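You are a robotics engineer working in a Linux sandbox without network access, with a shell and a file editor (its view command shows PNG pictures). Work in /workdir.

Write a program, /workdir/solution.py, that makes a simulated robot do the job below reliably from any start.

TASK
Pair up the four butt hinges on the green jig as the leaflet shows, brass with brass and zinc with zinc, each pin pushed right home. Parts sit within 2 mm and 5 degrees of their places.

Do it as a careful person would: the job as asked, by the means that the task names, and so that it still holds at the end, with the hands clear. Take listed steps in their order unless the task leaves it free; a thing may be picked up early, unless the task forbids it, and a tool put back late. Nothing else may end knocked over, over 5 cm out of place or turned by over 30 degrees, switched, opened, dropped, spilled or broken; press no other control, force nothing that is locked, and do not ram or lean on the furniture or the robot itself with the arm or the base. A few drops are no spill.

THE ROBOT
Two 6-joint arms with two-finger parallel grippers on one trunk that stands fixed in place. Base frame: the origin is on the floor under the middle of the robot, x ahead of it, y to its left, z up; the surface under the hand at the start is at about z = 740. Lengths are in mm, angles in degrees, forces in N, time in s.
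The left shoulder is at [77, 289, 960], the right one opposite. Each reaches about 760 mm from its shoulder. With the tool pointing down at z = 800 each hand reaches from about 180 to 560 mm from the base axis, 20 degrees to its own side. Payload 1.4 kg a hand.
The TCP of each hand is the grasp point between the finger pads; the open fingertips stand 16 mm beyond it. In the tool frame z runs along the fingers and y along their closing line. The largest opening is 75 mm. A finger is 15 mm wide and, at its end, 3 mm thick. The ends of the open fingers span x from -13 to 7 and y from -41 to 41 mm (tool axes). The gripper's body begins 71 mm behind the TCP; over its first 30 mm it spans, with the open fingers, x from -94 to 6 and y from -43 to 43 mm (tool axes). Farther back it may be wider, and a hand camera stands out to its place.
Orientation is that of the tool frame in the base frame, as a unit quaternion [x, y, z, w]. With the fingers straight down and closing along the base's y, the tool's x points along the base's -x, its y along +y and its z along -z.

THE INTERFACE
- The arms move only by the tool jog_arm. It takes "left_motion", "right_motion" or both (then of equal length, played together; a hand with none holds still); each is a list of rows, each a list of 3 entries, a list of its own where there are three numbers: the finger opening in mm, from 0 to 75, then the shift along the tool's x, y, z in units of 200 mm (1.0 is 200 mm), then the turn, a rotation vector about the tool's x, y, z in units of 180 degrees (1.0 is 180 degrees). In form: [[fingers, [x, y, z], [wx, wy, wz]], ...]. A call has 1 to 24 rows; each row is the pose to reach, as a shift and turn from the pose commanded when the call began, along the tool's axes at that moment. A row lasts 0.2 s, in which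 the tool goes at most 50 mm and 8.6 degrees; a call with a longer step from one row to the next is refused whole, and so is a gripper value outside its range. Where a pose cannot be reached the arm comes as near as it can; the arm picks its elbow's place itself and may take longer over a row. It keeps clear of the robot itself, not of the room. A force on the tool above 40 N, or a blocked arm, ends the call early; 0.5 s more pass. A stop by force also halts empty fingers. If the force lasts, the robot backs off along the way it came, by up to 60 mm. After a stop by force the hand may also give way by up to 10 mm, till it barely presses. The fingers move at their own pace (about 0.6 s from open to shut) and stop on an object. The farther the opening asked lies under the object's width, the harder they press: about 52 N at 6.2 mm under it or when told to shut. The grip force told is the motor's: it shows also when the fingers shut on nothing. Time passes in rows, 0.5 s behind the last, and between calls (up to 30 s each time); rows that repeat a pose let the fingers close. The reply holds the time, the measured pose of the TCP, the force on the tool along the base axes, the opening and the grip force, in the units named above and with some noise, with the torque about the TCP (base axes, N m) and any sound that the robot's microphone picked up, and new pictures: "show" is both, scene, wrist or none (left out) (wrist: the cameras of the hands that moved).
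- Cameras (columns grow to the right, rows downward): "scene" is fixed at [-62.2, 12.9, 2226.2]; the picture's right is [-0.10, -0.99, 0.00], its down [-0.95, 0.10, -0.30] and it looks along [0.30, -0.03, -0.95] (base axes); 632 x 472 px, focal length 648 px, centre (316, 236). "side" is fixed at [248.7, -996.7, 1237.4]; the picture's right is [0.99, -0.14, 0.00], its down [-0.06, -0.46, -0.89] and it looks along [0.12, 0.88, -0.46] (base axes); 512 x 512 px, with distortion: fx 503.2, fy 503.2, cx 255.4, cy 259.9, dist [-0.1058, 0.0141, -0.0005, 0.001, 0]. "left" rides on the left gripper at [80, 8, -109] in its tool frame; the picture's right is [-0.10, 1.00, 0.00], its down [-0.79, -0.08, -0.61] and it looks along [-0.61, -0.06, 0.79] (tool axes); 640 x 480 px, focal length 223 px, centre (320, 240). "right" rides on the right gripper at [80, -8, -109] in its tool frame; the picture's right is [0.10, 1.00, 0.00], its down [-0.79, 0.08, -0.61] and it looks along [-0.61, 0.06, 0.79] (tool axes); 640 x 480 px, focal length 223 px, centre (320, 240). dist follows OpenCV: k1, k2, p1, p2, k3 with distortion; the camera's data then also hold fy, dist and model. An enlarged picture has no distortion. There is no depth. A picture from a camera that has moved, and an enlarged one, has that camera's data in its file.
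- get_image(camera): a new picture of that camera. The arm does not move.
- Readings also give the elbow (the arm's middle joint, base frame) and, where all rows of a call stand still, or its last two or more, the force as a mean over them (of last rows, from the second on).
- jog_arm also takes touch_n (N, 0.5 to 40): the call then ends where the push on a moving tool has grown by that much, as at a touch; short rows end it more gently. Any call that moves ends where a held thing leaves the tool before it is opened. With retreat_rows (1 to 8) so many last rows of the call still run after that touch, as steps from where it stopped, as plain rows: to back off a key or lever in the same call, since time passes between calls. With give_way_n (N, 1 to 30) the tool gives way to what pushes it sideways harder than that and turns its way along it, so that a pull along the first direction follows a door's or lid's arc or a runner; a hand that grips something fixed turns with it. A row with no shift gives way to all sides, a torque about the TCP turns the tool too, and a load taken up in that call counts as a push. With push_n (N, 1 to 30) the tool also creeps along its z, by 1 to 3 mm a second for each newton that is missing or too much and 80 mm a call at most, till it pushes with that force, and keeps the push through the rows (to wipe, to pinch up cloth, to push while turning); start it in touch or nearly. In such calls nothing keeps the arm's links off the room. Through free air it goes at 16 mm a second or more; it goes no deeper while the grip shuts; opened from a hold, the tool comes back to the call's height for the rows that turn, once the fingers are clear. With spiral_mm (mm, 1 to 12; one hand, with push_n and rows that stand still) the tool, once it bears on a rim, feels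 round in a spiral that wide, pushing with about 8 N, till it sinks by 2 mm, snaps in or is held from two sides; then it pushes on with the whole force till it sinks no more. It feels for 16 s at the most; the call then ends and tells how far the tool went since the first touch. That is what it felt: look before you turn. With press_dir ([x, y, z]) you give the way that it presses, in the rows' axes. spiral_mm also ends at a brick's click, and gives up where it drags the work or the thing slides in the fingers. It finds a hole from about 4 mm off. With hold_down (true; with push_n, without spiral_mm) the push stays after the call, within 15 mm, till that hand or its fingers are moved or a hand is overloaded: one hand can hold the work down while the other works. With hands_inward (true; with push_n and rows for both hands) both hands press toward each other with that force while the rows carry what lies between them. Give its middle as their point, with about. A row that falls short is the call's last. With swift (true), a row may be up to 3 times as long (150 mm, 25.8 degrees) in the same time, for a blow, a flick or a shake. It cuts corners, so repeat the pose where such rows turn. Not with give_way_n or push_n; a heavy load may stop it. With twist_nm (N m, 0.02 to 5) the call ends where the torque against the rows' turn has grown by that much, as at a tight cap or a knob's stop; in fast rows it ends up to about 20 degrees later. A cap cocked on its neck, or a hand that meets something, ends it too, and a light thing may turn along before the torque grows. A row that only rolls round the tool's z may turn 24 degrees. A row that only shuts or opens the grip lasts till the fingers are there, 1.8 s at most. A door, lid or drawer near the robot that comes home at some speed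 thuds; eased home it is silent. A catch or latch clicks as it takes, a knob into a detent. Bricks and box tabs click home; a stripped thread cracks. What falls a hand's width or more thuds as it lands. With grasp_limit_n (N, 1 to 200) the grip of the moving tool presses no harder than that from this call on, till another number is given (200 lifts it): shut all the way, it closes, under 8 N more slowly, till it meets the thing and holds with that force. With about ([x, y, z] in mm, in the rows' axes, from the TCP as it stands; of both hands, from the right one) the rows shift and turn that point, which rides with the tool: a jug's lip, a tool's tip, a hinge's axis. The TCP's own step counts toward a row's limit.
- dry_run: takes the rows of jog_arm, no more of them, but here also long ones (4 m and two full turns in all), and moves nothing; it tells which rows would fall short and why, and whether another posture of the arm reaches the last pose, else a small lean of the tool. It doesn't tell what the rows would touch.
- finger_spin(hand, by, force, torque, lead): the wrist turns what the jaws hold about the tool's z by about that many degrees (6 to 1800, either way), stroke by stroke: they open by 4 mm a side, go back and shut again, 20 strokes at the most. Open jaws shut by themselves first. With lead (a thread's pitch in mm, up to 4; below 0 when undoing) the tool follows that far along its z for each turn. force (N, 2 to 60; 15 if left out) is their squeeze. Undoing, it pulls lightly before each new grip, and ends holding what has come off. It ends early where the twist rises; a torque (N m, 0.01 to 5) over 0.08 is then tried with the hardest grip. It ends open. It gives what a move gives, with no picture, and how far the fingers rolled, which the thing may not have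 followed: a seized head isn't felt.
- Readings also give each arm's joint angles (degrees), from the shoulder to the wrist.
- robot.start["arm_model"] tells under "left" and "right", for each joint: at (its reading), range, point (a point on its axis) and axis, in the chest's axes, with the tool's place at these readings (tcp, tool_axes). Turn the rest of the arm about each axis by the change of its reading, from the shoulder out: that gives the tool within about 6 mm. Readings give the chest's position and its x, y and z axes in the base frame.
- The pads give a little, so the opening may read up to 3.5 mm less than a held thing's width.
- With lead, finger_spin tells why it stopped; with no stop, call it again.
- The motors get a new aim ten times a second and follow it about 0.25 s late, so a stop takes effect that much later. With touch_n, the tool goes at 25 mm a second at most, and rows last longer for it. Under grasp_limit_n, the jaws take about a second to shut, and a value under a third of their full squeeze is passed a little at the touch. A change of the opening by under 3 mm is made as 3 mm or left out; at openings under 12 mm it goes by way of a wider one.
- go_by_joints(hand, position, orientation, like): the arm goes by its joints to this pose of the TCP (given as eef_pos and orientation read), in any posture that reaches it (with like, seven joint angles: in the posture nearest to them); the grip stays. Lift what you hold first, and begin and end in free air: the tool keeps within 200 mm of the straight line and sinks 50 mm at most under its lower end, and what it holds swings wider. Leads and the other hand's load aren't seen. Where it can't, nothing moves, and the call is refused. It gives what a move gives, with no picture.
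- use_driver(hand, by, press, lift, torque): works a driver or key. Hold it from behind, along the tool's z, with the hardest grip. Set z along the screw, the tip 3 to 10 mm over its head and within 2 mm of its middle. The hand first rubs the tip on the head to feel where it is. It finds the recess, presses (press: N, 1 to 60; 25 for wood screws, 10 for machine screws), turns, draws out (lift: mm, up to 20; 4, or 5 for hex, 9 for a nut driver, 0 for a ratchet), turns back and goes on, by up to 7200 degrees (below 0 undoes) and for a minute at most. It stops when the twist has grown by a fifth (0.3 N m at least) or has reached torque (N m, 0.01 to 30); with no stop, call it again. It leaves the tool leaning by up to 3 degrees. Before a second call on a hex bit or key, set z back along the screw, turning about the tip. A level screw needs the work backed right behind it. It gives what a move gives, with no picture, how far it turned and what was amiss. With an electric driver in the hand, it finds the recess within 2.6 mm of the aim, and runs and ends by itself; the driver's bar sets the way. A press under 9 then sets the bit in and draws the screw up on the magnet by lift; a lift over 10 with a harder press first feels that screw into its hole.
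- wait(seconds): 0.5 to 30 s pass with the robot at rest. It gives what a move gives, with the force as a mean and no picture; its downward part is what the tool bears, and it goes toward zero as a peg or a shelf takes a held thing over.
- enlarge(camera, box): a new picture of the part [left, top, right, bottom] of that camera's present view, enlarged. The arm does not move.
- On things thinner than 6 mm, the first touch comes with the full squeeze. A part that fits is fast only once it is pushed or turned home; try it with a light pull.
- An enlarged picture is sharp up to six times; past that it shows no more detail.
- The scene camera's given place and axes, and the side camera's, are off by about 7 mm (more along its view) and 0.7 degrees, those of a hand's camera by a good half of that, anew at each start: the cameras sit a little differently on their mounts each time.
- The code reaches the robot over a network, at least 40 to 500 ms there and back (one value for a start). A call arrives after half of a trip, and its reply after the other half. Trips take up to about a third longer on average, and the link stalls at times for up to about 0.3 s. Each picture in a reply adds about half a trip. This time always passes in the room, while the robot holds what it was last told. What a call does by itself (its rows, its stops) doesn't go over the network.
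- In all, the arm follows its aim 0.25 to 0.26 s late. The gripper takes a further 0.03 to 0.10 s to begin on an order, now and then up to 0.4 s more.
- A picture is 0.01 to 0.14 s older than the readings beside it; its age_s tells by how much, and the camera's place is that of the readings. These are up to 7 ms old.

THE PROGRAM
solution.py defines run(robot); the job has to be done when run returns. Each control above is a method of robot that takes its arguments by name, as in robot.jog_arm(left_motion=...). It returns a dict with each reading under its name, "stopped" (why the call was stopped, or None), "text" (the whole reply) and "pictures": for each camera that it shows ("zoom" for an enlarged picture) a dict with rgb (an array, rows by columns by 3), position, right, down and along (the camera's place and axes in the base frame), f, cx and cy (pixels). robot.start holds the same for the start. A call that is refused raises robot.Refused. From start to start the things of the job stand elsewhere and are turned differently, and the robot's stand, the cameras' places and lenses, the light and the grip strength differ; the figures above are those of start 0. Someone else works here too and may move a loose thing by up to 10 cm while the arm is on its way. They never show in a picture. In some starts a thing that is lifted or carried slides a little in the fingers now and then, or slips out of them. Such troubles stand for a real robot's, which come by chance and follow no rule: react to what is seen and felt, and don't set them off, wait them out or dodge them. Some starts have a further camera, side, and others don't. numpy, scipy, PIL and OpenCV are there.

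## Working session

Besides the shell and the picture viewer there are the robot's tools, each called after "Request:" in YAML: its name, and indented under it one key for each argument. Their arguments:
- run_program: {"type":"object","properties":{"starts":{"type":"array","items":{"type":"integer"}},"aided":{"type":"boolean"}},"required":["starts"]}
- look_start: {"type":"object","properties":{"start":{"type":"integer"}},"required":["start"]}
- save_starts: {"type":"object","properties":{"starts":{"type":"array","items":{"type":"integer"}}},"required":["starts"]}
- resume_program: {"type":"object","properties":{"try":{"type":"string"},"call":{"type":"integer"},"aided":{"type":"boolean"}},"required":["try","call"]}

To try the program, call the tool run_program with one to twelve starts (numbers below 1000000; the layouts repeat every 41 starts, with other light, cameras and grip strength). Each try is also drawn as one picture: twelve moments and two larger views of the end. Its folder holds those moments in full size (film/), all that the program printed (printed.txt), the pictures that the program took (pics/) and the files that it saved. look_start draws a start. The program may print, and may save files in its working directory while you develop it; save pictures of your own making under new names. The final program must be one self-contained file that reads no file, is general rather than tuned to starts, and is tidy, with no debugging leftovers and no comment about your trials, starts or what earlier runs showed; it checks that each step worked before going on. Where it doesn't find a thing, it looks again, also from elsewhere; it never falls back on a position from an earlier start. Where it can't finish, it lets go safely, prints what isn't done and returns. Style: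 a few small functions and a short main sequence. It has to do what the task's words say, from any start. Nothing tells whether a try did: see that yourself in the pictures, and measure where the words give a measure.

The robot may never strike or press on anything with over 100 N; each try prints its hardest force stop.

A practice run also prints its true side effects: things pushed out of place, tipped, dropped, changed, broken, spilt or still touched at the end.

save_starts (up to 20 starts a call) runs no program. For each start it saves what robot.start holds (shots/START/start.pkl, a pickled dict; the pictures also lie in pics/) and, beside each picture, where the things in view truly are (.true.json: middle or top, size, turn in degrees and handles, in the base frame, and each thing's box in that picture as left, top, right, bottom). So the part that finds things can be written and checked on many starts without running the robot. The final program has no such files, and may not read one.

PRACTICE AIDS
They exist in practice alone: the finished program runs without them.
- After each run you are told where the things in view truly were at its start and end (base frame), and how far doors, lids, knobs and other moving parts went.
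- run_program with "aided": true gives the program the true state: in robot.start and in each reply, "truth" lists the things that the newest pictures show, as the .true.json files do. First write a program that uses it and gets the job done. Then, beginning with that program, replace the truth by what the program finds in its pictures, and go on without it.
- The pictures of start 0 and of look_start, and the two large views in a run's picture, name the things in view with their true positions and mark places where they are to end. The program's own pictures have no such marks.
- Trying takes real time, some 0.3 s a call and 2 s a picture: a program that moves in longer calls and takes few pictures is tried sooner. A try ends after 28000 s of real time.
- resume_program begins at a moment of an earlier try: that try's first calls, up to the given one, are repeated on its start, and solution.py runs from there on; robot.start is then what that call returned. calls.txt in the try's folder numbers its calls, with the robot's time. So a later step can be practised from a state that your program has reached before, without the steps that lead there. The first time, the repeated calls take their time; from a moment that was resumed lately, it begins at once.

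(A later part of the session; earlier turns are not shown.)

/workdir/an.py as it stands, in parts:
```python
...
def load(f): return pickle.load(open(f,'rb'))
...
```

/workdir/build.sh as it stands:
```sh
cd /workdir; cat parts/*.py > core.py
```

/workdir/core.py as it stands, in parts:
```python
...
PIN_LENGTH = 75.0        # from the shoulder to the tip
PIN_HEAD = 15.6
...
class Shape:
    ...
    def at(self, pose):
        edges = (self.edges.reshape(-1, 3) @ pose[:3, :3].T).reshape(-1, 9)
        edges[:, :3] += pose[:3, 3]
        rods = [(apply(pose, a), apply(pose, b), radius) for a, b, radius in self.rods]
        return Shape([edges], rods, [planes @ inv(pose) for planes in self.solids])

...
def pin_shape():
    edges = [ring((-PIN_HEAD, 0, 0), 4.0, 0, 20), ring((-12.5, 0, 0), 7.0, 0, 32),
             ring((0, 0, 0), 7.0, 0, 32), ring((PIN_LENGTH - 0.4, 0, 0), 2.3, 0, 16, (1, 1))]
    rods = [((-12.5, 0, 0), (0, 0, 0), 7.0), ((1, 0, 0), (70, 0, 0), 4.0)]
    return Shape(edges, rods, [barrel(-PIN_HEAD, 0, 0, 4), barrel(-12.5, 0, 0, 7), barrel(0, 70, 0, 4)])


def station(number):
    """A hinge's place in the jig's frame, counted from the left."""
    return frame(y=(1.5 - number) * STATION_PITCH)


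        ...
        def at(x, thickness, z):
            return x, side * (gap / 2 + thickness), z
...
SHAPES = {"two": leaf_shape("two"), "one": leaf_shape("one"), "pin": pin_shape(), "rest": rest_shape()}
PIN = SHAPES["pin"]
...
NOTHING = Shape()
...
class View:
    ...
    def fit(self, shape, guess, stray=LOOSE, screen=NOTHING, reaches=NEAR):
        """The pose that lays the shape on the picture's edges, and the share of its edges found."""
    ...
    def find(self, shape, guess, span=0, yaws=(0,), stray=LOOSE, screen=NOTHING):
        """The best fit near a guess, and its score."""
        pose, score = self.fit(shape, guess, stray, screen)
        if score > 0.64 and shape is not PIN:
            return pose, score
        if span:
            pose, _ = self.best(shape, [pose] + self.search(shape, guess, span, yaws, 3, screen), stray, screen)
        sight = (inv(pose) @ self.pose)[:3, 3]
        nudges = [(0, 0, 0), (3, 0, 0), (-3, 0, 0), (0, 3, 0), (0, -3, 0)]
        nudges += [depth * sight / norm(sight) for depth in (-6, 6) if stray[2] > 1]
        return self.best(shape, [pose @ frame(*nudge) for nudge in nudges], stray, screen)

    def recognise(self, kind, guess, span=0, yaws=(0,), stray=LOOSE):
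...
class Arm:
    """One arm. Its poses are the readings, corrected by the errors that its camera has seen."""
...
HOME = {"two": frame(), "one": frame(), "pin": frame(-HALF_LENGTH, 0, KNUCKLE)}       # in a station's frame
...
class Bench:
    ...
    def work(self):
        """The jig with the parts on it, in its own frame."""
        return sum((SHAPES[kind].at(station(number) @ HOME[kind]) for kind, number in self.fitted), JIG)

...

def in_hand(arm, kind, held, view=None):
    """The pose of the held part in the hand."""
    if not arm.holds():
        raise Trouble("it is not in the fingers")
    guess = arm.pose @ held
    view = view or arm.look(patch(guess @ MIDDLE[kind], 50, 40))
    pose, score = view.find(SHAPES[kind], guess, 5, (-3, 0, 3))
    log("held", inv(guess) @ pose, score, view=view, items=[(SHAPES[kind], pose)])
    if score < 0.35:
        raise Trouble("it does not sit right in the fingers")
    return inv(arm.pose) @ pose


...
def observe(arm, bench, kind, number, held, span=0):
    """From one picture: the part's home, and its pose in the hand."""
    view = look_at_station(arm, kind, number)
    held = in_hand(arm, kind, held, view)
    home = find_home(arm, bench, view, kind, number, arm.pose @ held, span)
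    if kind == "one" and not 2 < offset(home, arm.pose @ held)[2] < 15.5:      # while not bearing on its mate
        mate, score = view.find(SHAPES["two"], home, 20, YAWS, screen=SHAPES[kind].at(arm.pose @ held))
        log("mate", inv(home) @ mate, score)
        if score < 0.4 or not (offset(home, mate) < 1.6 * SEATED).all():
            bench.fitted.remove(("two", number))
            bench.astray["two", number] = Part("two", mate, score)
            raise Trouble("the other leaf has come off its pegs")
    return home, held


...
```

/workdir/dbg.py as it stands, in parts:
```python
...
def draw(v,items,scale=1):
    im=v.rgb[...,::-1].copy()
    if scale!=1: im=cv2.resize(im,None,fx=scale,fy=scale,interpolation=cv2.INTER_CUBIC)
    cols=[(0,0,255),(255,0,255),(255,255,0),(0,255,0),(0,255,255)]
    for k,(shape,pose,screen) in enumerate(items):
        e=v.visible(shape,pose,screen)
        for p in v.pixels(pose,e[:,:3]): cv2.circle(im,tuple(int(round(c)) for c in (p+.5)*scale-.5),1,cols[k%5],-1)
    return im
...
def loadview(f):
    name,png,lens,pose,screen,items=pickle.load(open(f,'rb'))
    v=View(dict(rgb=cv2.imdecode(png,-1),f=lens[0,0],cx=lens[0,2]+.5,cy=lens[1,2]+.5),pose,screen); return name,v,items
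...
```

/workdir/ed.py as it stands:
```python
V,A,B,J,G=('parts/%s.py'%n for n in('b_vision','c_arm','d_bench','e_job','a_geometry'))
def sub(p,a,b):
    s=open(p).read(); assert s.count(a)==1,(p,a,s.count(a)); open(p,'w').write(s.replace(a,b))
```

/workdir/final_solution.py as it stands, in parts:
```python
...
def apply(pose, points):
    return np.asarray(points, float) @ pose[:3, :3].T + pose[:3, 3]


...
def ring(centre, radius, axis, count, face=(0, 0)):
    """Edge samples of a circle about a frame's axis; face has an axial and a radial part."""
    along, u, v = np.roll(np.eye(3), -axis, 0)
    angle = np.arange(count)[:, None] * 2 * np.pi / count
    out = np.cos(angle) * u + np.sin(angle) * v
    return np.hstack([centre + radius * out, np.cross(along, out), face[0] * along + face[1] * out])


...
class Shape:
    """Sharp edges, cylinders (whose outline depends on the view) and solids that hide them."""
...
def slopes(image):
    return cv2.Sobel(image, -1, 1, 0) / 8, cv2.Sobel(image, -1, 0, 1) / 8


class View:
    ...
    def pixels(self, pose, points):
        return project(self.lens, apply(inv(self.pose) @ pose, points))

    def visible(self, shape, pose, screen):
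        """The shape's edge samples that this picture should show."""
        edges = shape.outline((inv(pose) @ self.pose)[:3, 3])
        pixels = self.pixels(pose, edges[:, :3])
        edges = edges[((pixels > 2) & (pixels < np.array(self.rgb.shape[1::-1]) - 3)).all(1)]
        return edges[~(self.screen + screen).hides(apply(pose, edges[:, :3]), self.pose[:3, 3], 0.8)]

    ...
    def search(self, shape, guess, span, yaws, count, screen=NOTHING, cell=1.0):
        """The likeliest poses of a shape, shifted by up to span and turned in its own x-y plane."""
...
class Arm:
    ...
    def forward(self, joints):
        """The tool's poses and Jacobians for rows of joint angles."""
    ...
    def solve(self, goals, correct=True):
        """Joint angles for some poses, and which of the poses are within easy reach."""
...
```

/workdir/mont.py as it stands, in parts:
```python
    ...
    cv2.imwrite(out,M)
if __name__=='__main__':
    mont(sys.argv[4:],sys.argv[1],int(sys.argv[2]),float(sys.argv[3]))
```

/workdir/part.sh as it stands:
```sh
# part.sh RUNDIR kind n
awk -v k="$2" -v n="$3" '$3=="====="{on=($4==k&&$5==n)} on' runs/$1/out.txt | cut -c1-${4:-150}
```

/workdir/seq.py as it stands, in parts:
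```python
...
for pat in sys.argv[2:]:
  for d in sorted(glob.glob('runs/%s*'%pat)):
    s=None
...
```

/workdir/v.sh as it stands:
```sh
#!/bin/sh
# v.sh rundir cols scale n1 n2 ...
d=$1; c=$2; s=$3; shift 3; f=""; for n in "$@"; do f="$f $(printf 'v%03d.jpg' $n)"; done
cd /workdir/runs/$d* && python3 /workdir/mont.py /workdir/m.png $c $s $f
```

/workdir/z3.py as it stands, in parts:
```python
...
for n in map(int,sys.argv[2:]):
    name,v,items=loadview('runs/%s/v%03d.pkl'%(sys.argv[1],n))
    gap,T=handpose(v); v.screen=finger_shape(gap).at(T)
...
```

```bash
cd /workdir && sh part.sh 029_start95 pin 2 118 | grep -v "survey\|parts" | head -48
```

```text
 824 c356 =====  pin 2
 824 c358 plan  [0.53 (-12.9 0.0 11.6|y180.0 p20.0 r180.0) None]
 837 c360 locate #193 (619.5 -271.2 765.8|y7.5 p-0.6 r-0.0) 0.82 1
 840 c362 locate #194 (619.9 -271.3 765.1|y7.5 p-0.4 r-0.0) 0.81 1
 843 c363 down  (2.5 1.0 0.9|y-0.0 p0.5 r-0.2)
 845 c364 gripped  12.60 (2.5 0.9 0.9|y-0.0 p0.5 r-0.2)
 847 c366 held #195 (2.7 -0.1 1.4|y-1.1 p-0.4 r0.0) 0.80
 857 c370 held #196 (-0.4 0.0 0.4|y0.1 p-0.5 r0.0) 0.73
 857 c370 wide  0.51
 857 c370 home #197 (-92.2 1.0 0.9|y0.4 p-0.5 r-0.8) 0.51 (489.1 -101.6 766.6|y-0.9 p0.0 r0.3)
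 871 c372 held #198 (-0.4 -0.0 0.3|y0.2 p0.0 r0.0) 0.68
 871 c372 home #199 (-80.6 0.9 2.1|y0.1 p0.4 r0.1) 0.53 (488.9 -101.5 767.0|y-1.0 p-0.3 r0.3)
 876 c374 held #200 (-1.0 -0.1 1.6|y0.3 p-5.1 r-0.0) 0.58
 876 c374 home #201 (-79.0 -1.8 -0.8|y0.9 p-1.6 r-0.2) 0.52 (489.6 -102.1 767.3|y-1.0 p-0.4 r0.2)
 884 c377 held #202 (0.7 0.1 -0.9|y0.0 p0.8 r-0.0) 0.69
 884 c377 wide  0.52
 884 c377 home #203 (-85.7 -1.0 -1.7|y-0.3 p0.6 r0.2) 0.52 (488.4 -101.9 767.3|y-0.9 p-0.3 r0.0)
 896 c379 held #204 (0.1 -0.0 -0.2|y0.1 p0.1 r0.0) 0.65
 896 c379 home #205 (-80.4 1.5 1.5|y0.1 p-0.1 r-0.3) 0.53 (488.6 -101.7 767.1|y-0.9 p-0.1 r0.3)
 903 c381 held #206 (0.3 0.1 -0.2|y0.0 p0.0 r0.0) 0.69
 903 c381 home #207 (-80.5 0.3 0.4|y0.3 p0.2 r0.2) 0.52 (488.7 -101.2 767.3|y-1.0 p-0.2 r0.3)
 908 c383 held #208 (-0.6 -0.0 0.9|y-0.1 p-3.4 r0.1) 0.55
 908 c383 home #209 (-77.9 -0.9 -0.1|y0.6 p-0.3 r-0.3) 0.55 (489.0 -101.9 767.8|y-1.0 p-0.3 r0.2)
 916 c386 held #210 (0.4 0.0 -0.6|y0.3 p1.0 r-0.0) 0.66
 916 c386 home #211 (-86.7 0.2 1.2|y0.1 p0.8 r0.2) 0.53 (488.4 -102.1 767.8|y-0.9 p-0.2 r0.1)
 922 c388 held #212 (-0.6 -0.0 0.7|y-0.2 p-0.4 r-0.0) 0.61
 922 c388 home #213 (-83.4 -0.0 0.2|y-0.2 p-0.2 r-0.2) 0.54 (488.3 -102.1 767.6|y-0.9 p-0.2 r-0.0)
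 928 c390 held #214 (-0.3 0.1 0.6|y0.3 p-3.9 r-0.0) 0.64
 928 c390 home #215 (-78.1 -0.6 -1.1|y1.0 p-0.6 r-0.5) 0.54 (489.2 -102.2 768.4|y-1.0 p-0.4 r0.1)
 935 c393 held #216 (1.0 0.1 -1.1|y-0.0 p-0.1 r-0.0) 0.73
 935 c393 home #217 (-83.8 -0.9 -0.8|y-0.2 p-0.2 r-0.3) 0.55 (488.3 -102.1 767.6|y-0.9 p-0.2 r0.0)
 942 c395 held #218 (0.1 0.0 -0.2|y0.1 p0.1 r-0.0) 0.72
 942 c395 home #219 (-80.6 0.6 0.8|y0.3 p0.1 r0.6) 0.55 (487.9 -102.2 767.7|y-1.0 p-0.2 r0.1)
 948 c397 held #220 (-1.2 -0.1 1.9|y-0.1 p-1.3 r0.0) 0.57
 948 c397 home #221 (-77.9 -0.6 3.1|y0.6 p0.9 r-0.6) 0.56 (488.5 -102.2 767.8|y-0.9 p-0.3 r-0.0)
 955 c400 held #222 (1.1 0.1 -1.8|y0.3 p1.4 r0.0) 0.65
 955 c400 home #223 (-86.7 0.8 -2.0|y0.1 p1.2 r0.3) 0.55 (487.9 -101.8 767.9|y-0.9 p-0.2 r0.0)
 961 c402 held #224 (-0.4 -0.0 0.8|y-0.3 p-0.9 r-0.0) 0.64
 961 c402 home #225 (-82.6 0.3 1.0|y-0.2 p-0.9 r-0.2) 0.56 (488.1 -102.1 767.7|y-0.9 p-0.2 r0.0)
 968 c404 held #226 (-0.2 -0.0 0.1|y0.0 p0.4 r0.0) 0.61
 968 c404 home #227 (-81.4 -0.3 0.1|y0.2 p0.4 r0.2) 0.57 (487.8 -102.1 767.9|y-0.9 p-0.3 r-0.0)
 974 c406 held #228 (-0.4 -0.1 0.6|y0.1 p-0.3 r-0.0) 0.61
 974 c406 home #229 (-78.6 -4.1 -0.1|y0.6 p3.0 r-1.4) 0.55 (488.9 -102.3 768.0|y-1.0 p-0.5 r-0.0)
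station 3, zinc pin: it does not find the bore
 997 c414 =====  pin 2
 997 c415 strays #231 [(627.8 -271.3 747.0|y8.7 p0.4 r0.3) 0.53] [(228.2 -515.1 747.0|y-89.9 p4.4 r0.0) 0.39] [(219.1 
 997 c415 plan  [0.70 (-13.2 0.0 11.5|y180.0 p25.0 r180.0) None]
1011 c418 locate #232 (618.0 -265.6 769.0|y8.1 p-0.6 r0.3) 0.85 1
```

```bash
cd /workdir && cat > z32.py <<'E'
# z32.py RUNDIR n...  crops round the pin tip: raw | overlay
import sys
from dbg import *
tiles=[]
for n in sys.argv[2:]:
    name,v,items=loadview('runs/%s/v%03d.pkl'%(sys.argv[1],int(n)))
    pose=items[-1][1]; c=v.pixels(pose,[(55,0,0)])[0]; k=3
    x,y=int(np.clip(c[0]-70,0,500)),int(np.clip(c[1]-95,0,330))
    raw=cv2.resize(v.rgb[...,::-1],None,fx=k,fy=k,interpolation=cv2.INTER_CUBIC); raw=(255*(raw/255.)**.7).astype(np.uint8)
    ov=draw(v,items,k)
    t=np.vstack([im[y*k:(y+150)*k,x*k:(x+140)*k] for im in (raw,ov)]); cv2.putText(t,n,(4,18),0,.6,(0,255,255),1); tiles.append(t)
cv2.imwrite('m.png',np.hstack(tiles))
E
python3 z32.py 029_start95 207 209 219 221
```

```text
(no output)
```

View /workdir/m.png

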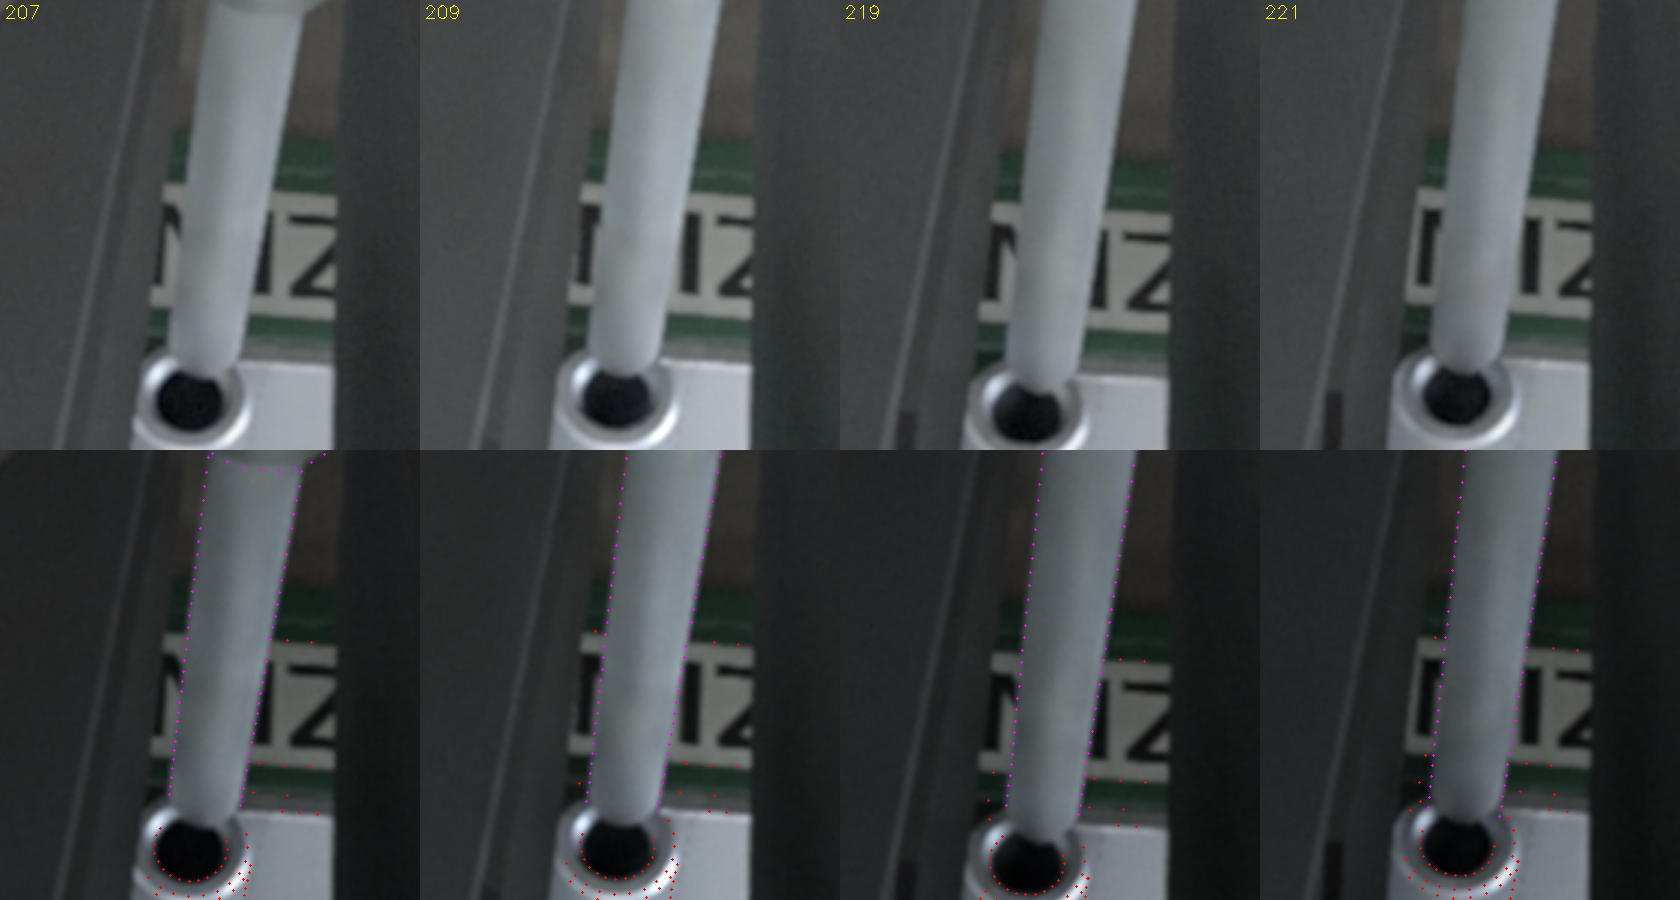

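```bash
cd /workdir; cat > z33.py <<'E'
import sys
from dbg import *
def model(tipx=74.6,r=2.3):
    edges=[ring((-PIN_HEAD,0,0),4.0,0,20),ring((-12.5,0,0),7.0,0,32),ring((0,0,0),7.0,0,32),ring((tipx,0,0),r,0,32,(.36,.93))]
    return Shape(edges,PIN.rods,PIN.solids)
tiles=[]
for a in sys.argv[1:]:
    d,n=a.split(':')
    name,v,items=loadview('runs/029_start%s/v%03d.pkl'%(d,int(n)))
    pose=items[-1][1]; c=v.pixels(pose,[(72,0,0)])[0]; k=7
    eye=(inv(pose)@v.pose)[:3,3]; print(a,name,'eye',eye,'elev',np.degrees(np.arctan2(eye[2],75-eye[0])).round(),'px/mm',(v.lens[0,0]/apply(inv(v.pose)@pose,[(75,0,0)])[0,2]).round(1))
    x,y=int(c[0]-23),int(c[1]-25)
    raw=cv2.resize(v.rgb[y:y+56,x:x+46,::-1],None,fx=k,fy=k,interpolation=cv2.INTER_CUBIC); raw=(255*(raw/255.)**.7).astype(np.uint8)
    for p in v.pixels(pose,v.visible(model(),pose,NOTHING)[:,:3]): cv2.circle(raw,tuple(int(round(c)) for c in (p-(x,y)+.5)*k-.5),2,(255,0,255),-1)
    cv2.putText(raw,a,(4,18),0,.6,(0,255,255),1); tiles.append(raw)
cv2.imwrite('m.png',np.vstack([np.hstack(tiles[i:i+5]) for i in range(0,len(tiles),5)]))
E
for s in 41 91 58; do sh part.sh 029_start$s pin 2 100 | grep "home #" | head -3; done; sh part.sh 029_start56 pin 3 100 | grep "home #" | head -14
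```

```text
 642 c318 home #182 (-88.1 2.1 -4.4|y0.2 p-0.6 r-1.0) 0.52 (437.2 -53.9 767.8|y-0.6 p-0.1 r0.4)
 648 c320 home #184 (-81.8 -1.9 2.5|y0.2 p-0.7 r0.0) 0.53 (436.9 -53.6 768.2|y-0.7 p-0.0 r0.4)
 654 c322 home #186 (-81.4 0.1 0.7|y0.1 p0.3 r0.2) 0.54 (436.9 -53.5 768.1|y-0.6 p-0.0 r0.3)
 723 c341 home #186 (-91.3 -1.8 -2.7|y0.2 p-0.0 r-1.3) 0.62 (538.9 -49.5 770.9|y-0.5 p-0.3 r0.3)
 729 c343 home #188 (-80.3 0.8 1.3|y-0.4 p0.2 r-0.2) 0.60 (538.7 -49.7 770.4|y-0.5 p-0.2 r0.2)
 735 c345 home #190 (-61.6 0.5 0.7|y-0.1 p0.3 r0.0) 0.62 (538.4 -49.2 770.5|y-0.3 p-0.2 r0.4)
 739 c316 home #182 (-89.5 -2.4 -3.0|y-0.3 p-0.1 r-1.0) 0.60 (437.1 -45.3 770.0|y-0.1 p-0.0 r0.3)
 746 c318 home #184 (-81.3 -0.1 1.1|y-0.2 p-0.3 r-0.2) 0.62 (437.1 -45.1 769.9|y0.0 p-0.1 r0.4)
 752 c320 home #186 (-60.7 0.3 0.5|y-0.0 p-0.6 r-0.0) 0.62 (436.8 -45.5 769.7|y-0.2 p-0.0 r0.4)
 937 c403 home #228 (-93.3 3.2 -1.0|y-0.7 p4.7 r-0.3) 0.60 (438.2 -96.5 771.6|y-0.6 p0.2 r0.1)
 943 c405 home #230 (-87.0 8.1 3.1|y-0.4 p-0.6 r1.8) 0.60 (436.7 -93.5 775.2|y-0.2 p0.1 r0.3)
 948 c407 home #232 (-87.4 8.3 3.1|y-0.3 p-0.7 r1.8) 0.61 (436.7 -93.7 775.2|y-0.2 p0.1 r0.2)
 954 c409 home #234 (-87.5 8.2 3.0|y-0.2 p-0.6 r1.9) 0.60 (436.6 -93.8 775.0|y-0.3 p0.1 r0.2)
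 959 c411 home #236 (-87.8 8.4 3.0|y-0.2 p-0.7 r1.9) 0.60 (436.6 -93.9 775.1|y-0.3 p0.1 r0.2)
 965 c413 home #238 (-88.1 8.5 3.0|y-0.2 p-0.7 r1.9) 0.60 (436.7 -94.0 775.1|y-0.4 p0.1 r0.2)
 970 c415 home #240 (-88.1 8.5 2.9|y-0.2 p-0.7 r1.9) 0.60 (437.2 -94.1 775.1|y-0.4 p0.1 r0.2)
 976 c417 home #242 (-69.3 10.5 3.6|y-0.0 p-1.1 r2.0) 0.60 (437.1 -96.8 775.2|y-0.5 p0.0 r0.1)
 983 c420 home #244 (-86.6 7.6 6.1|y-0.2 p-1.9 r2.1) 0.60 (436.7 -94.5 775.6|y-0.2 p0.1 r0.2)
 988 c422 home #246 (-86.6 7.6 5.8|y-0.1 p-1.7 r2.1) 0.60 (436.8 -94.4 775.6|y-0.2 p0.1 r0.2)
 994 c424 home #248 (-86.7 7.7 5.7|y-0.1 p-1.7 r2.1) 0.61 (436.8 -94.6 775.7|y-0.2 p0.1 r0.2)
 999 c426 home #250 (-87.0 7.7 5.7|y-0.1 p-1.7 r2.1) 0.60 (437.1 -94.5 775.6|y-0.2 p0.1 r0.2)
1004 c428 home #252 (-87.6 7.8 6.0|y-0.2 p-1.7 r2.1) 0.60 (437.2 -94.5 775.5|y-0.2 p0.1 r0.2)
1009 c430 home #254 (-87.7 7.8 5.9|y-0.2 p-1.8 r2.1) 0.60 (437.1 -94.6 775.5|y-0.2 p0.1 r0.2)
```

```bash
cd /workdir && python3 z33.py 95:195 95:196 95:206 95:208 95:218 41:181 41:185 91:185 91:187 58:183
```

```text
95:195 held eye [-117.6   -9.    85.3] elev 24.0 px/mm 4.9
95:196 held eye [-116.5   -8.8   85.9] elev 24.0 px/mm 3.1
95:206 held eye [-110.    -7.6   93.3] elev 27.0 px/mm 2.9
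95:208 held eye [-103.8   -7.5   98.6] elev 29.0 px/mm 2.9
95:218 held eye [-98.8  -6.9 104.9] elev 31.0 px/mm 3.0
41:181 held eye [-109.3   -9.8  102.3] elev 29.0 px/mm 3.0
41:185 held eye [-108.7   -9.5  102.8] elev 29.0 px/mm 2.9
91:185 held eye [-133.2  -10.4   81. ] elev 21.0 px/mm 3.0
91:187 held eye [-133.4  -10.4   80.7] elev 21.0 px/mm 2.9
58:183 held eye [-115.3   -8.6  109.4] elev 30.0 px/mm 2.9
```

View /workdir/m.png

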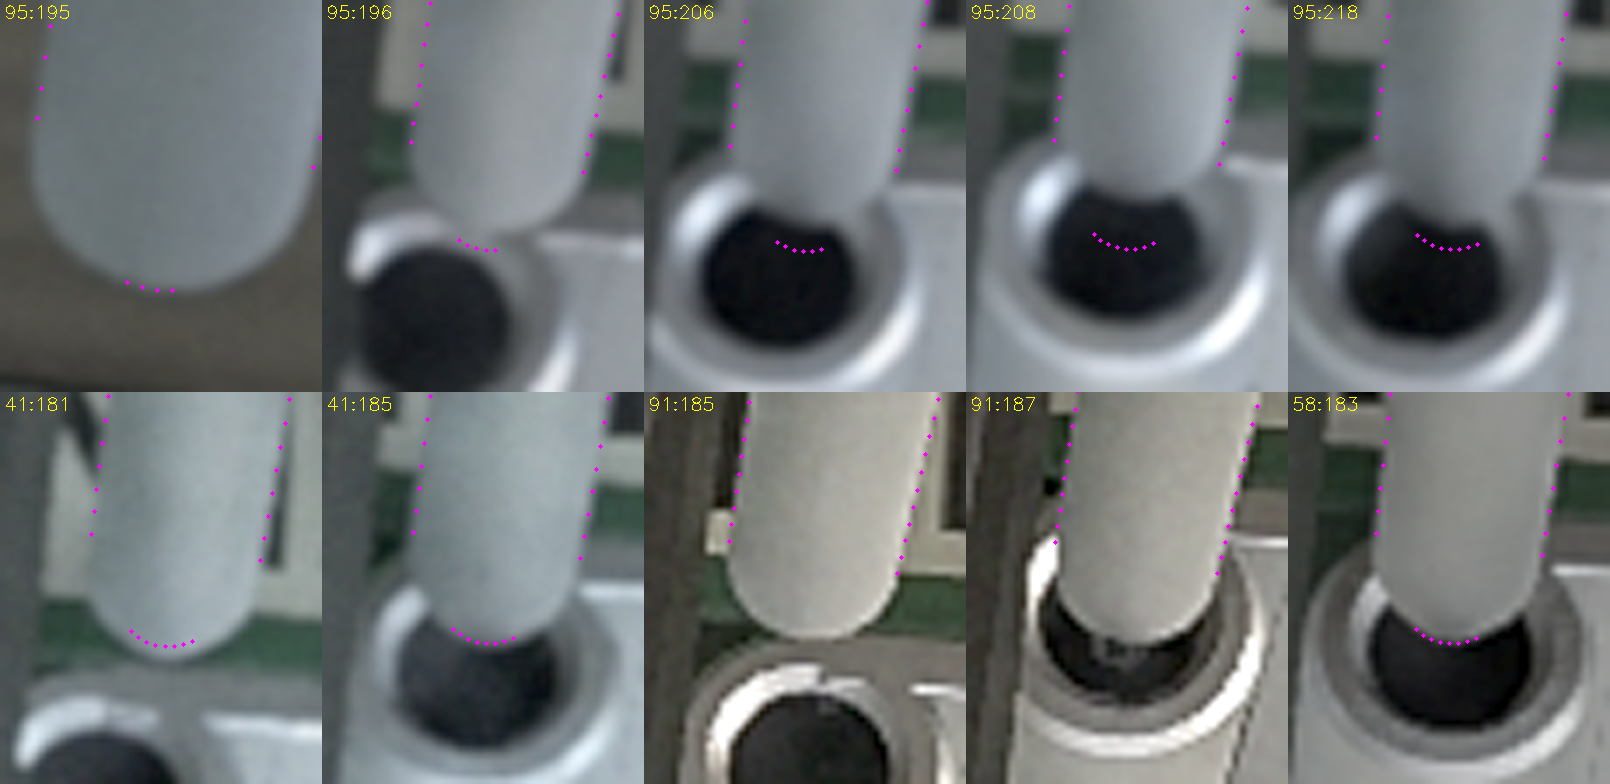

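```bash
cd /workdir && cp core.py keep/core_029.py && cp -r parts keep/parts_029 && python3 - <<'E'
from ed import *
sub(G,'''    edges = [ring((-PIN_HEAD, 0, 0), 4.0, 0, 20), ring((-12.5, 0, 0), 7.0, 0, 32),
             ring((0, 0, 0), 7.0, 0, 32), ring((PIN_LENGTH - 0.4, 0, 0), 2.3, 0, 16, (1, 1))]
''','''    edges = [ring((-PIN_HEAD, 0, 0), 4.0, 0, 20), ring((-12.5, 0, 0), 7.0, 0, 32), ring((0, 0, 0), 7.0, 0, 32),
             ring((70, 0, 0), 4.0, 0, 32, (-0.36, -0.93)), ring((PIN_LENGTH - 0.4, 0, 0), 2.3, 0, 24, (0.36, 0.93))]
''')
sub(V,'''        nudges += [depth * sight / norm(sight) for depth in (-6, 6) if stray[2] > 1]
''','''        nudges += [depth * sight / norm(sight) for depth in (-6, 6) if stray[2] > 1]
        nudges += [(0, 0, 0, 0, pitch) for pitch in (-7, -3.5, 3.5, 7) if stray[2] > 1 and shape is PIN]
''')
sub(J,"def in_hand(arm, kind, held, view=None):","def in_hand(arm, kind, held, view=None, screen=NOTHING):")
sub(J,"view.find(SHAPES[kind], guess, 5, (-3, 0, 3))","view.find(SHAPES[kind], guess, 5, (-3, 0, 3), screen=screen)")
sub(J,"    held = in_hand(arm, kind, held, view)\n","    held = in_hand(arm, kind, held, view, bench.work().at(arm.jig) if kind == \"pin\" else NOTHING)\n")
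E
sh build.sh
cat > z34.py <<'E'
# refit held pins with the current model; print tip in the home frame, old -> new
import sys,glob
from dbg import *
from multiprocessing import Pool
def one(d):
    L=[l.split() for l in open(d+'/out.txt')]; part=None; out=[]; s=''
    for i,w in enumerate(L):
        if len(w)>3 and w[2]=='=====':
            part=w[3:5]
            if s: out.append(s)
            s='%s %s:'%(d[14:],part[1]) if part[0]=='pin' else ''
        if len(w)>3 and w[2]=='held' and part[0]=='pin':
            nx=[u for u in L[i+1:i+3] if len(u)>3 and u[2]=='home' and u[1]==w[1]]
            if not nx: continue
            _,v,it=loadview('%s/v%03d.pkl'%(d,int(w[3][1:]))); _,_,it2=loadview('%s/v%03d.pkl'%(d,int(nx[0][3][1:])))
            old=it[0][1]; jig=it2[0][1]; home=jig@station(int(part[1]))@HOME['pin']
            a=apply(inv(home)@old,[75,0,0])
            if a[0]<-9: continue
            new,sc=v.find(PIN,old,5,(-3,0,3),screen=it2[0][0].at(jig)); b=apply(inv(home)@new,[75,0,0])
            s+=' IN(%.1f>%.1f)'%(a[2],b[2]) if a[0]>5 else ' [%.0f %.1f>%.1f %.1f %.1f]'%(a[0],a[2],b[0],b[1],b[2])
    return out+[s]
if __name__=='__main__':
    for o in Pool(4).map(one,[d for p in sys.argv[1:] for d in sorted(glob.glob('runs/%s*'%p))]): print('\n'.join(x[:420] for x in o if x))
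E
nproc; time python3 z34.py 029_start95 029_start41 029_start91 029_start58 029_start84; sh part.sh 029_start56 pin 3 118 | grep -v "survey\|parts" | head -14; sh v.sh 029_start56 2 1 226 228 230 242
```

```text
2
95 0: [-6 1.2>-6.4 -0.8 1.6] IN(0.8>1.2)
95 1: [-6 0.9>-5.8 0.4 1.8] IN(0.6>0.7)
95 2: [-6 1.6>-6.1 1.1 0.9] [-4 1.3>-3.4 -0.2 -2.3] [-5 1.6>-5.6 1.7 0.3] [-5 0.0>-5.9 0.8 -1.2] [-3 0.2>-2.8 0.1 -2.5] [-8 0.4>-7.8 -0.1 -1.3] [-3 -0.2>-3.3 0.8 -2.1] [-9 -0.5>-8.9 -1.2 -1.4] [-6 0.7>-6.2 1.0 -0.2] [-3 2.0>-3.3 0.5 -2.0] [-8 2.2>-7.8 0.2 -0.3] [-6 -0.4>-6.6 0.0 -1.8] [-4 -4.0>-4.1 -3.3 -6.8]
95 2: [-6 0.7>-6.1 0.7 -0.1] IN(3.5>2.8)
95 3: [-6 1.4>-6.0 0.5 -1.1] [-4 1.1>-3.5 0.3 -2.6] [-7 4.3>-6.3 -0.9 1.3] [-6 0.1>-5.5 0.6 -2.2] [-5 -8.4>-4.7 -1.3 -10.2] [-5 1.8>-4.5 2.1 1.2] [-7 2.1>-6.6 0.3 0.4] IN(5.7>4.3) [-6 2.9>-5.6 1.8 1.5] [-7 1.6>-7.3 -1.0 -0.6] [-5 0.1>-4.7 0.8 -0.8] [-4 -1.1>-3.6 0.4 -2.1] [-5 2.5>-5.2 0.1 1.9] [-7 3.5>-6.5 -0.3 1.0] [-8 -0.4>-7.5 -0.0 -1.7] [-4 0.7>-3.6 0.1 -1.4] [-3 0.3>-3.4 0.1 -1.9]
95 3:
95 3:
95 3:
95 3: [-3 -0.0>-2.8 0.2 -0.9] [-4 0.9>-3.8 -0.3 -2.3] [-7 0.7>-7.3 0.9 -0.5] [-4 0.3>-3.8 0.6 -2.4] [-5 5.4>-5.9 -0.6 5.6] [-7 -0.2>-6.5 1.2 -1.9] [-4 -9.5>-3.7 -1.7 -11.3] [-7 1.8>-6.9 1.1 0.9] [-3 -1.5>-3.2 0.6 -2.3] [-7 5.7>-6.0 -0.4 3.4] [-5 1.4>-5.4 0.3 1.0] IN(4.9>5.1)
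95 3: [-8 2.8>-8.4 0.6 2.8] [-7 3.2>-5.8 -1.0 1.0] [-4 -1.6>-4.3 0.8 -1.9] [-6 1.6>-5.8 0.5 1.3] [-4 0.8>-3.4 -0.3 -2.1] [-5 -1.0>-5.3 1.1 -0.8] [-6 1.1>-6.4 0.6 1.6] [-3 -1.7>-2.8 -1.6 -2.3] [-8 6.3>-7.2 -0.2 4.4] [-7 -1.4>-7.4 1.3 -0.8] [-6 2.6>-5.9 1.1 2.0] [-6 2.9>-5.2 0.0 0.6] [-4 -2.1>-4.6 1.1 -1.3] [-7 3.6>-6.7 -0.2 1.5] IN(5.7>5.0) [-6 -0.5>-6.0 0.4 1.0] [-3 -1.2>-2.6 -0.6 -2.1] [-6 0.6>-6.1 3.1 1.5] [-7 1.3>
95 3: [-6 0.3>-6.0 0.4 0.2] [-4 0.3>-3.4 -0.6 -2.1] [-5 3.3>-5.1 -1.2 2.1] [-7 1.7>-6.5 -0.6 0.0] [-3 -2.3>-2.9 -1.4 -2.2] [-8 2.7>-8.3 -0.5 2.1] [-5 -0.6>-5.9 1.2 0.7] [-7 3.1>-6.9 -0.3 2.4] [-7 -0.9>-7.3 1.5 -0.3] [-6 3.7>-5.4 -0.7 1.8] [-6 0.4>-5.5 0.9 0.2] [-3 -1.1>-2.5 0.5 -2.5] [-6 0.2>-6.5 0.5 2.0] [-4 3.7>-4.6 0.7 4.7] [-7 2.1>-7.3 0.6 2.7] IN(1.6>2.2)
41 0: [-6 0.6>-6.1 0.6 2.1] IN(0.4>0.6)
41 1: [-8 1.8>-8.1 -0.4 3.4] IN(0.9>0.8)
41 2: [-7 3.4>-6.6 -1.5 2.8] [-6 0.2>-6.7 0.2 0.6] IN(0.5>-0.1)
41 3: [-8 2.1>-8.0 0.5 2.9] [-6 1.4>-6.0 -0.1 1.4] IN(-0.4>0.3)
91 0: [-4 0.2>-4.4 0.0 0.9] [-0 -4.2>-0.3 0.5 -3.9] [-6 3.7>-6.1 0.9 4.3] [-6 3.0>-6.0 -1.0 3.5] IN(0.7>0.4)
91 1: [-5 0.7>-5.2 0.2 1.0] IN(1.0>1.1)
91 2: [-5 1.0>-5.2 0.3 1.2] IN(0.4>0.4)
91 3: [-6 1.0>-6.5 0.8 1.8] IN(1.5>1.6)
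58 0: [-7 0.5>-7.2 0.3 1.0] IN(0.9>1.0)
58 1: [-7 -0.8>-7.2 0.1 -0.4] [-6 1.4>-6.1 0.1 2.2] IN(1.0>0.9)
58 2: [-6 1.4>-6.5 -0.4 1.5] IN(1.2>1.2)
58 3: [-7 1.5>-7.3 -0.4 1.9] IN(0.5>0.2)
84 0:
84 0: [-4 3.8>-4.5 0.3 3.3] [-4 0.5>-4.3 0.4 0.4] IN(0.7>0.9)
84 1: [-7 -1.6>-7.5 2.3 -1.7] [-6 2.9>-6.0 -0.4 2.5] [-6 -0.2>-6.5 -0.3 -0.3] IN(0.7>0.9)
84 2: [-6 -0.0>-5.7 0.1 0.1] IN(2.7>2.4)
84 3: [-7 2.1>-6.9 0.9 2.2] IN(2.5>2.6)
 905 c389 =====  pin 3
 905 c391 plan  [0.00 (-12.6 0.0 11.5|y180.0 p15.0 r180.0) None]
 916 c393 locate #224 (563.1 -378.3 771.8|y0.8 p0.1 r-0.0) 0.83 1
 920 c395 locate #225 (563.2 -378.8 771.5|y0.8 p0.2 r-0.0) 0.85 1
 923 c396 down  (5.3 0.3 1.6|y0.4 p1.1 r0.2)
 924 c397 gripped  12.60 (5.2 0.5 1.6|y0.5 p1.1 r0.1)
 927 c399 held #226 (5.1 0.1 3.0|y0.7 p-1.0 r-0.0) 0.87
 937 c403 held #227 (0.7 -0.1 -1.3|y-0.9 p4.0 r-0.0) 0.87
 937 c403 home #228 (-93.3 3.2 -1.0|y-0.7 p4.7 r-0.3) 0.60 (438.2 -96.5 771.6|y-0.6 p0.2 r0.1)
 943 c405 held #229 (-0.0 -0.0 -0.0|y0.0 p0.2 r0.0) 0.82
 943 c405 home #230 (-87.0 8.1 3.1|y-0.4 p-0.6 r1.8) 0.60 (436.7 -93.5 775.2|y-0.2 p0.1 r0.3)
 948 c407 held #231 (-0.3 -0.0 0.2|y-0.0 p-0.1 r-0.0) 0.82
 948 c407 home #232 (-87.4 8.3 3.1|y-0.3 p-0.7 r1.8) 0.61 (436.7 -93.7 775.2|y-0.2 p0.1 r0.2)
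 954 c409 held #233 (0.1 -0.0 -0.1|y0.0 p0.0 r0.0) 0.82
real	0m45.505s
user	0m58.552s
sys	0m0.356s
```

View /workdir/m.png

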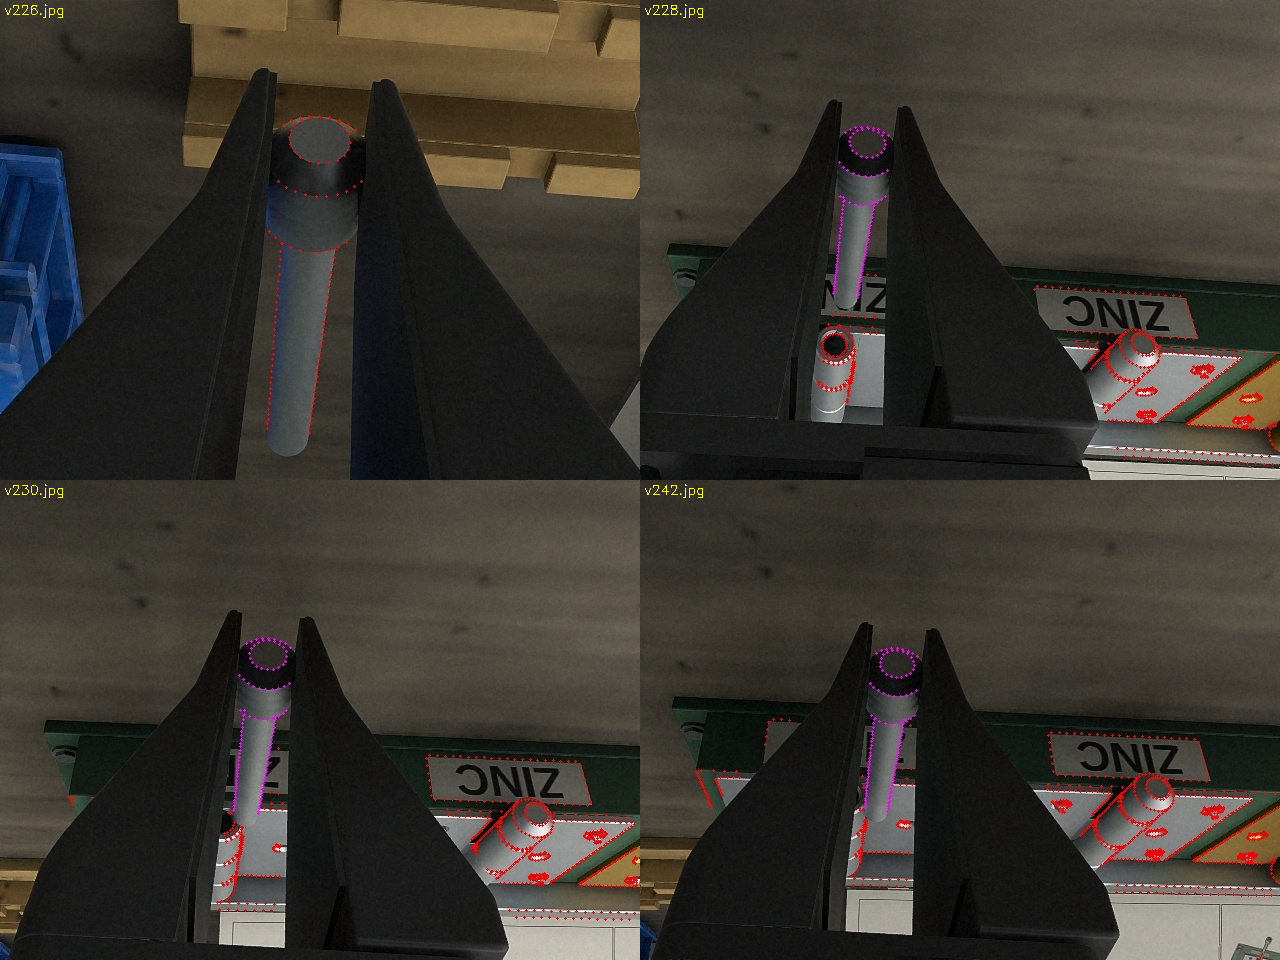

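```bash
cd /workdir && python3 - <<'E'
import glob,re,collections
c=collections.Counter()
for d in sorted(glob.glob('runs/02[89]*')+glob.glob('runs/019*')):
    k=None;jx=0
    for l in open(d+'/out.txt'):
        w=l.split()
        if len(w)>3 and w[2]=='jig': jx=round((float(w[4][1:])-35)/50)*50+35
        if len(w)>3 and w[2]=='=====': k=w[3]
        if len(w)>3 and w[2]=='plan' and k=='pin': c[jx,round(float(re.search(r' p(-?[\d.]+)',l[20:]).group(1)))]+=1
print(sorted(c.items()))
E
cat > z35.py <<'E'
from dbg import *
def tone(v,g):
    x=v.rgb.astype(np.float32)+10; v.image=cv2.GaussianBlur(16*np.sqrt(100)*(x/100)**g*(.5/g),(0,0),.9); v.slopes=slopes(v.image); return v
for d,n,num in [('95',200,2),('95',208,2),('95',214,2),('95',220,2),('95',206,2),('41',185,2),('91',187,2),('58',183,2)]:
    _,v,it=loadview('runs/029_start%s/v%03d.pkl'%(d,n)); _,_,it2=loadview('runs/029_start%s/v%03d.pkl'%(d,n+1)); s='%s:%d'%(d,n)
    for g in (.5,1,1.6):
        tone(v,g); new,sc=v.find(PIN,it[0][1],5,(-3,0,3)); jig,s2=v.fit(it2[0][0],it2[0][1],screen=PIN.at(new))
        s+='  g%.1f %s %.2f %.2f'%(g,apply(inv(jig@station(num)@HOME['pin'])@new,[75,0,0]),sc,s2)
    print(s)
E
python3 z35.py
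```

```text
[((435, 5), 3), ((435, 10), 40), ((435, 15), 16), ((485, 15), 19), ((485, 20), 5), ((485, 25), 4), ((485, 30), 2), ((535, 15), 9), ((535, 20), 9), ((535, 25), 4), ((535, 40), 8)]Traceback (most recent call last):
  File "/workdir/z35.py", line 7, in <module>
    tone(v,g); new,sc=v.find(PIN,it[0][1],5,(-3,0,3)); jig,s2=v.fit(it2[0][0],it2[0][1],screen=PIN.at(new))
                      ~~~~~~^^^^^^^^^^^^^^^^^^^^^^^^^
  File "/workdir/core.py", line 391, in find
    pose, _ = self.best(shape, [pose] + self.search(shape, guess, span, yaws, 3, screen), stray, screen)
                                        ~~~~~~~~~~~^^^^^^^^^^^^^^^^^^^^^^^^^^^^^^^^^^^^^
  File "/workdir/core.py", line 377, in search
    scores.append(cv2.matchTemplate(field, template, cv2.TM_CCORR) / max(len(points), 20))
                  ~~~~~~~~~~~~~~~~~^^^^^^^^^^^^^^^^^^^^^^^^^^^^^^^
cv2.error: OpenCV(4.12.0) /io/opencv/modules/imgproc/src/templmatch.cpp:1168: error: (-215:Assertion failed) (depth == CV_8U || depth == CV_32F) && type == _templ.type() && _img.dims() <= 2 in function 'matchTemplate'
```

```bash
cd /workdir && sed -i 's/16\*np.sqrt(100)\*/160.*/' z35.py && python3 z35.py
```

```text
95:200  g0.5 [-3.4 -0.2 -2.3] 0.57 0.52  g1.0 [-3.1 -0.1 -2.6] 0.61 0.53  g1.6 [-2.5 -0.1 -3. ] 0.64 0.53
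95:208  g0.5 [-2.8  0.1 -2.5] 0.56 0.55  g1.0 [-2.7  0.1 -2.6] 0.60 0.55  g1.6 [-2.2  0.1 -3. ] 0.63 0.55
95:214  g0.5 [-3.2  0.8 -2.1] 0.63 0.54  g1.0 [-2.7  0.8 -2.5] 0.66 0.55  g1.6 [-1.9  0.9 -3.2] 0.69 0.56
95:220  g0.5 [-3.3  0.5 -2. ] 0.58 0.56  g1.0 [-2.7  0.5 -2.5] 0.60 0.58  g1.6 [-1.8  0.6 -3.3] 0.62 0.59
95:206  g0.5 [-5.8  0.8 -1.2] 0.67 0.52  g1.0 [-5.6  0.8 -1.4] 0.70 0.53  g1.6 [-4.9  0.9 -1.9] 0.72 0.53
41:185  g0.5 [-6.7  0.2  0.6] 0.70 0.54  g1.0 [-6.4  0.2  0.3] 0.71 0.54  g1.6 [-6.4  0.2  0.2] 0.72 0.55
91:187  g0.5 [-5.2  0.3  1.2] 0.80 0.60  g1.0 [-5.1  0.3  1.1] 0.80 0.60  g1.6 [-5.1  0.3  1.2] 0.79 0.59
58:183  g0.5 [-6.5 -0.4  1.5] 0.75 0.61  g1.0 [-6.2 -0.4  1.3] 0.77 0.61  g1.6 [-6.1 -0.4  1.2] 0.78 0.60
```

```bash
cd /workdir && cat > z36.py <<'E'
import glob
from dbg import *
class R: pass
for d in ['runs/029_start%d'%s for s in (56,41,58,60,92,96,99)]:
    A,jig,cam,start,*_=pickle.load(open(sorted(glob.glob(d+'/state*'))[0],'rb')); r=R(); r.start=start
    arms=[Arm(r,s) for s in('left','right')]
    for a,st in zip(arms,A): a.mount,a.twist=st[:2]
    k=None; rows=[]
    for l in open(d+'/out.txt'):
        w=l.split()
        if len(w)>3 and w[2]=='=====': k=w[3:5]; cnt=0
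        if len(w)>3 and w[2]=='home' and k[0]=='pin' and k[1] in '03' and float(w[4][1:])<-76 and cnt<3:
            cnt+=1; _,v,it=loadview('%s/v%03d.pkl'%(d,int(w[3][1:]))); a=arms[int(k[1])//2]; tool=v.pose@inv(a.mount); j=a.solve(tool)[0][0]
            read=a.forward(j)[0][0]
            if d.endswith('56') or cnt==1 and k[1]=='3': print(d[14:],k[1],w[4:6],'cam',apply(read,[(88,0,-119)])[0],'joints',np.degrees(j).round())
print(np.degrees(arms[1].limits).round().tolist())
E
python3 z36.py
```

```text
56 0 ['(-88.0', '-0.3'] cam [185.4  53.9 891.6] joints [ 45.  26. 116.  28.  97.  45.]
56 0 ['(-81.7', '0.6'] cam [191.4  54.  887.9] joints [ 44.  28. 115.  28.  97.  44.]
56 3 ['(-93.3', '3.2'] cam [ 168.3 -258.7  876.4] joints [ 11.   4. 149.   9.  90.   9.]
56 3 ['(-87.0', '8.1'] cam [ 165.5 -257.2  868.7] joints [ 11.   0. 153.   3.  89.   9.]
56 3 ['(-87.4', '8.3'] cam [ 165.2 -257.1  868.7] joints [ 11.   0. 153.   3.  89.   9.]
56 3 ['(-91.2', '-0.3'] cam [ 174.1 -268.2  879.7] joints [  9.   3. 149.  10.  89.   6.]
56 3 ['(-81.2', '-1.4'] cam [ 184.1 -267.1  878.3] joints [  9.   5. 147.  10.  90.   6.]
56 3 ['(-79.8', '0.6'] cam [ 184.8 -266.   878.4] joints [  9.   5. 147.   9.  90.   6.]
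41 3 ['(-87.9', '-0.2'] cam [ 189.4 -213.4  888.9] joints [ 19.  16. 136.  21.  91.  18.]
58 3 ['(-87.9', '2.5'] cam [ 185.9 -206.2  886.9] joints [ 22.  13. 138.  19.  95.  20.]
60 3 ['(-95.1', '0.3'] cam [ 174.4 -109.2  879.7] joints [ 40.  19. 129.  20. 100.  38.]
92 3 ['(-91.5', '-0.3'] cam [ 182.2 -103.   878.6] joints [ 39.  21. 127.  23. 102.  41.]
96 3 ['(-88.8', '-0.4'] cam [ 192.1 -260.5  890.1] joints [ 10.  11. 139.  19.  94.   8.]
99 3 ['(-91.2', '1.6'] cam [ 186.3 -207.   889.9] joints [ 21.  13. 137.  20.  95.  20.]
[[-148.0, 173.0], [-88.0, 118.0], [2.0, 175.0], [-88.0, 88.0], [2.0, 178.0], [-118.0, 118.0]]
```

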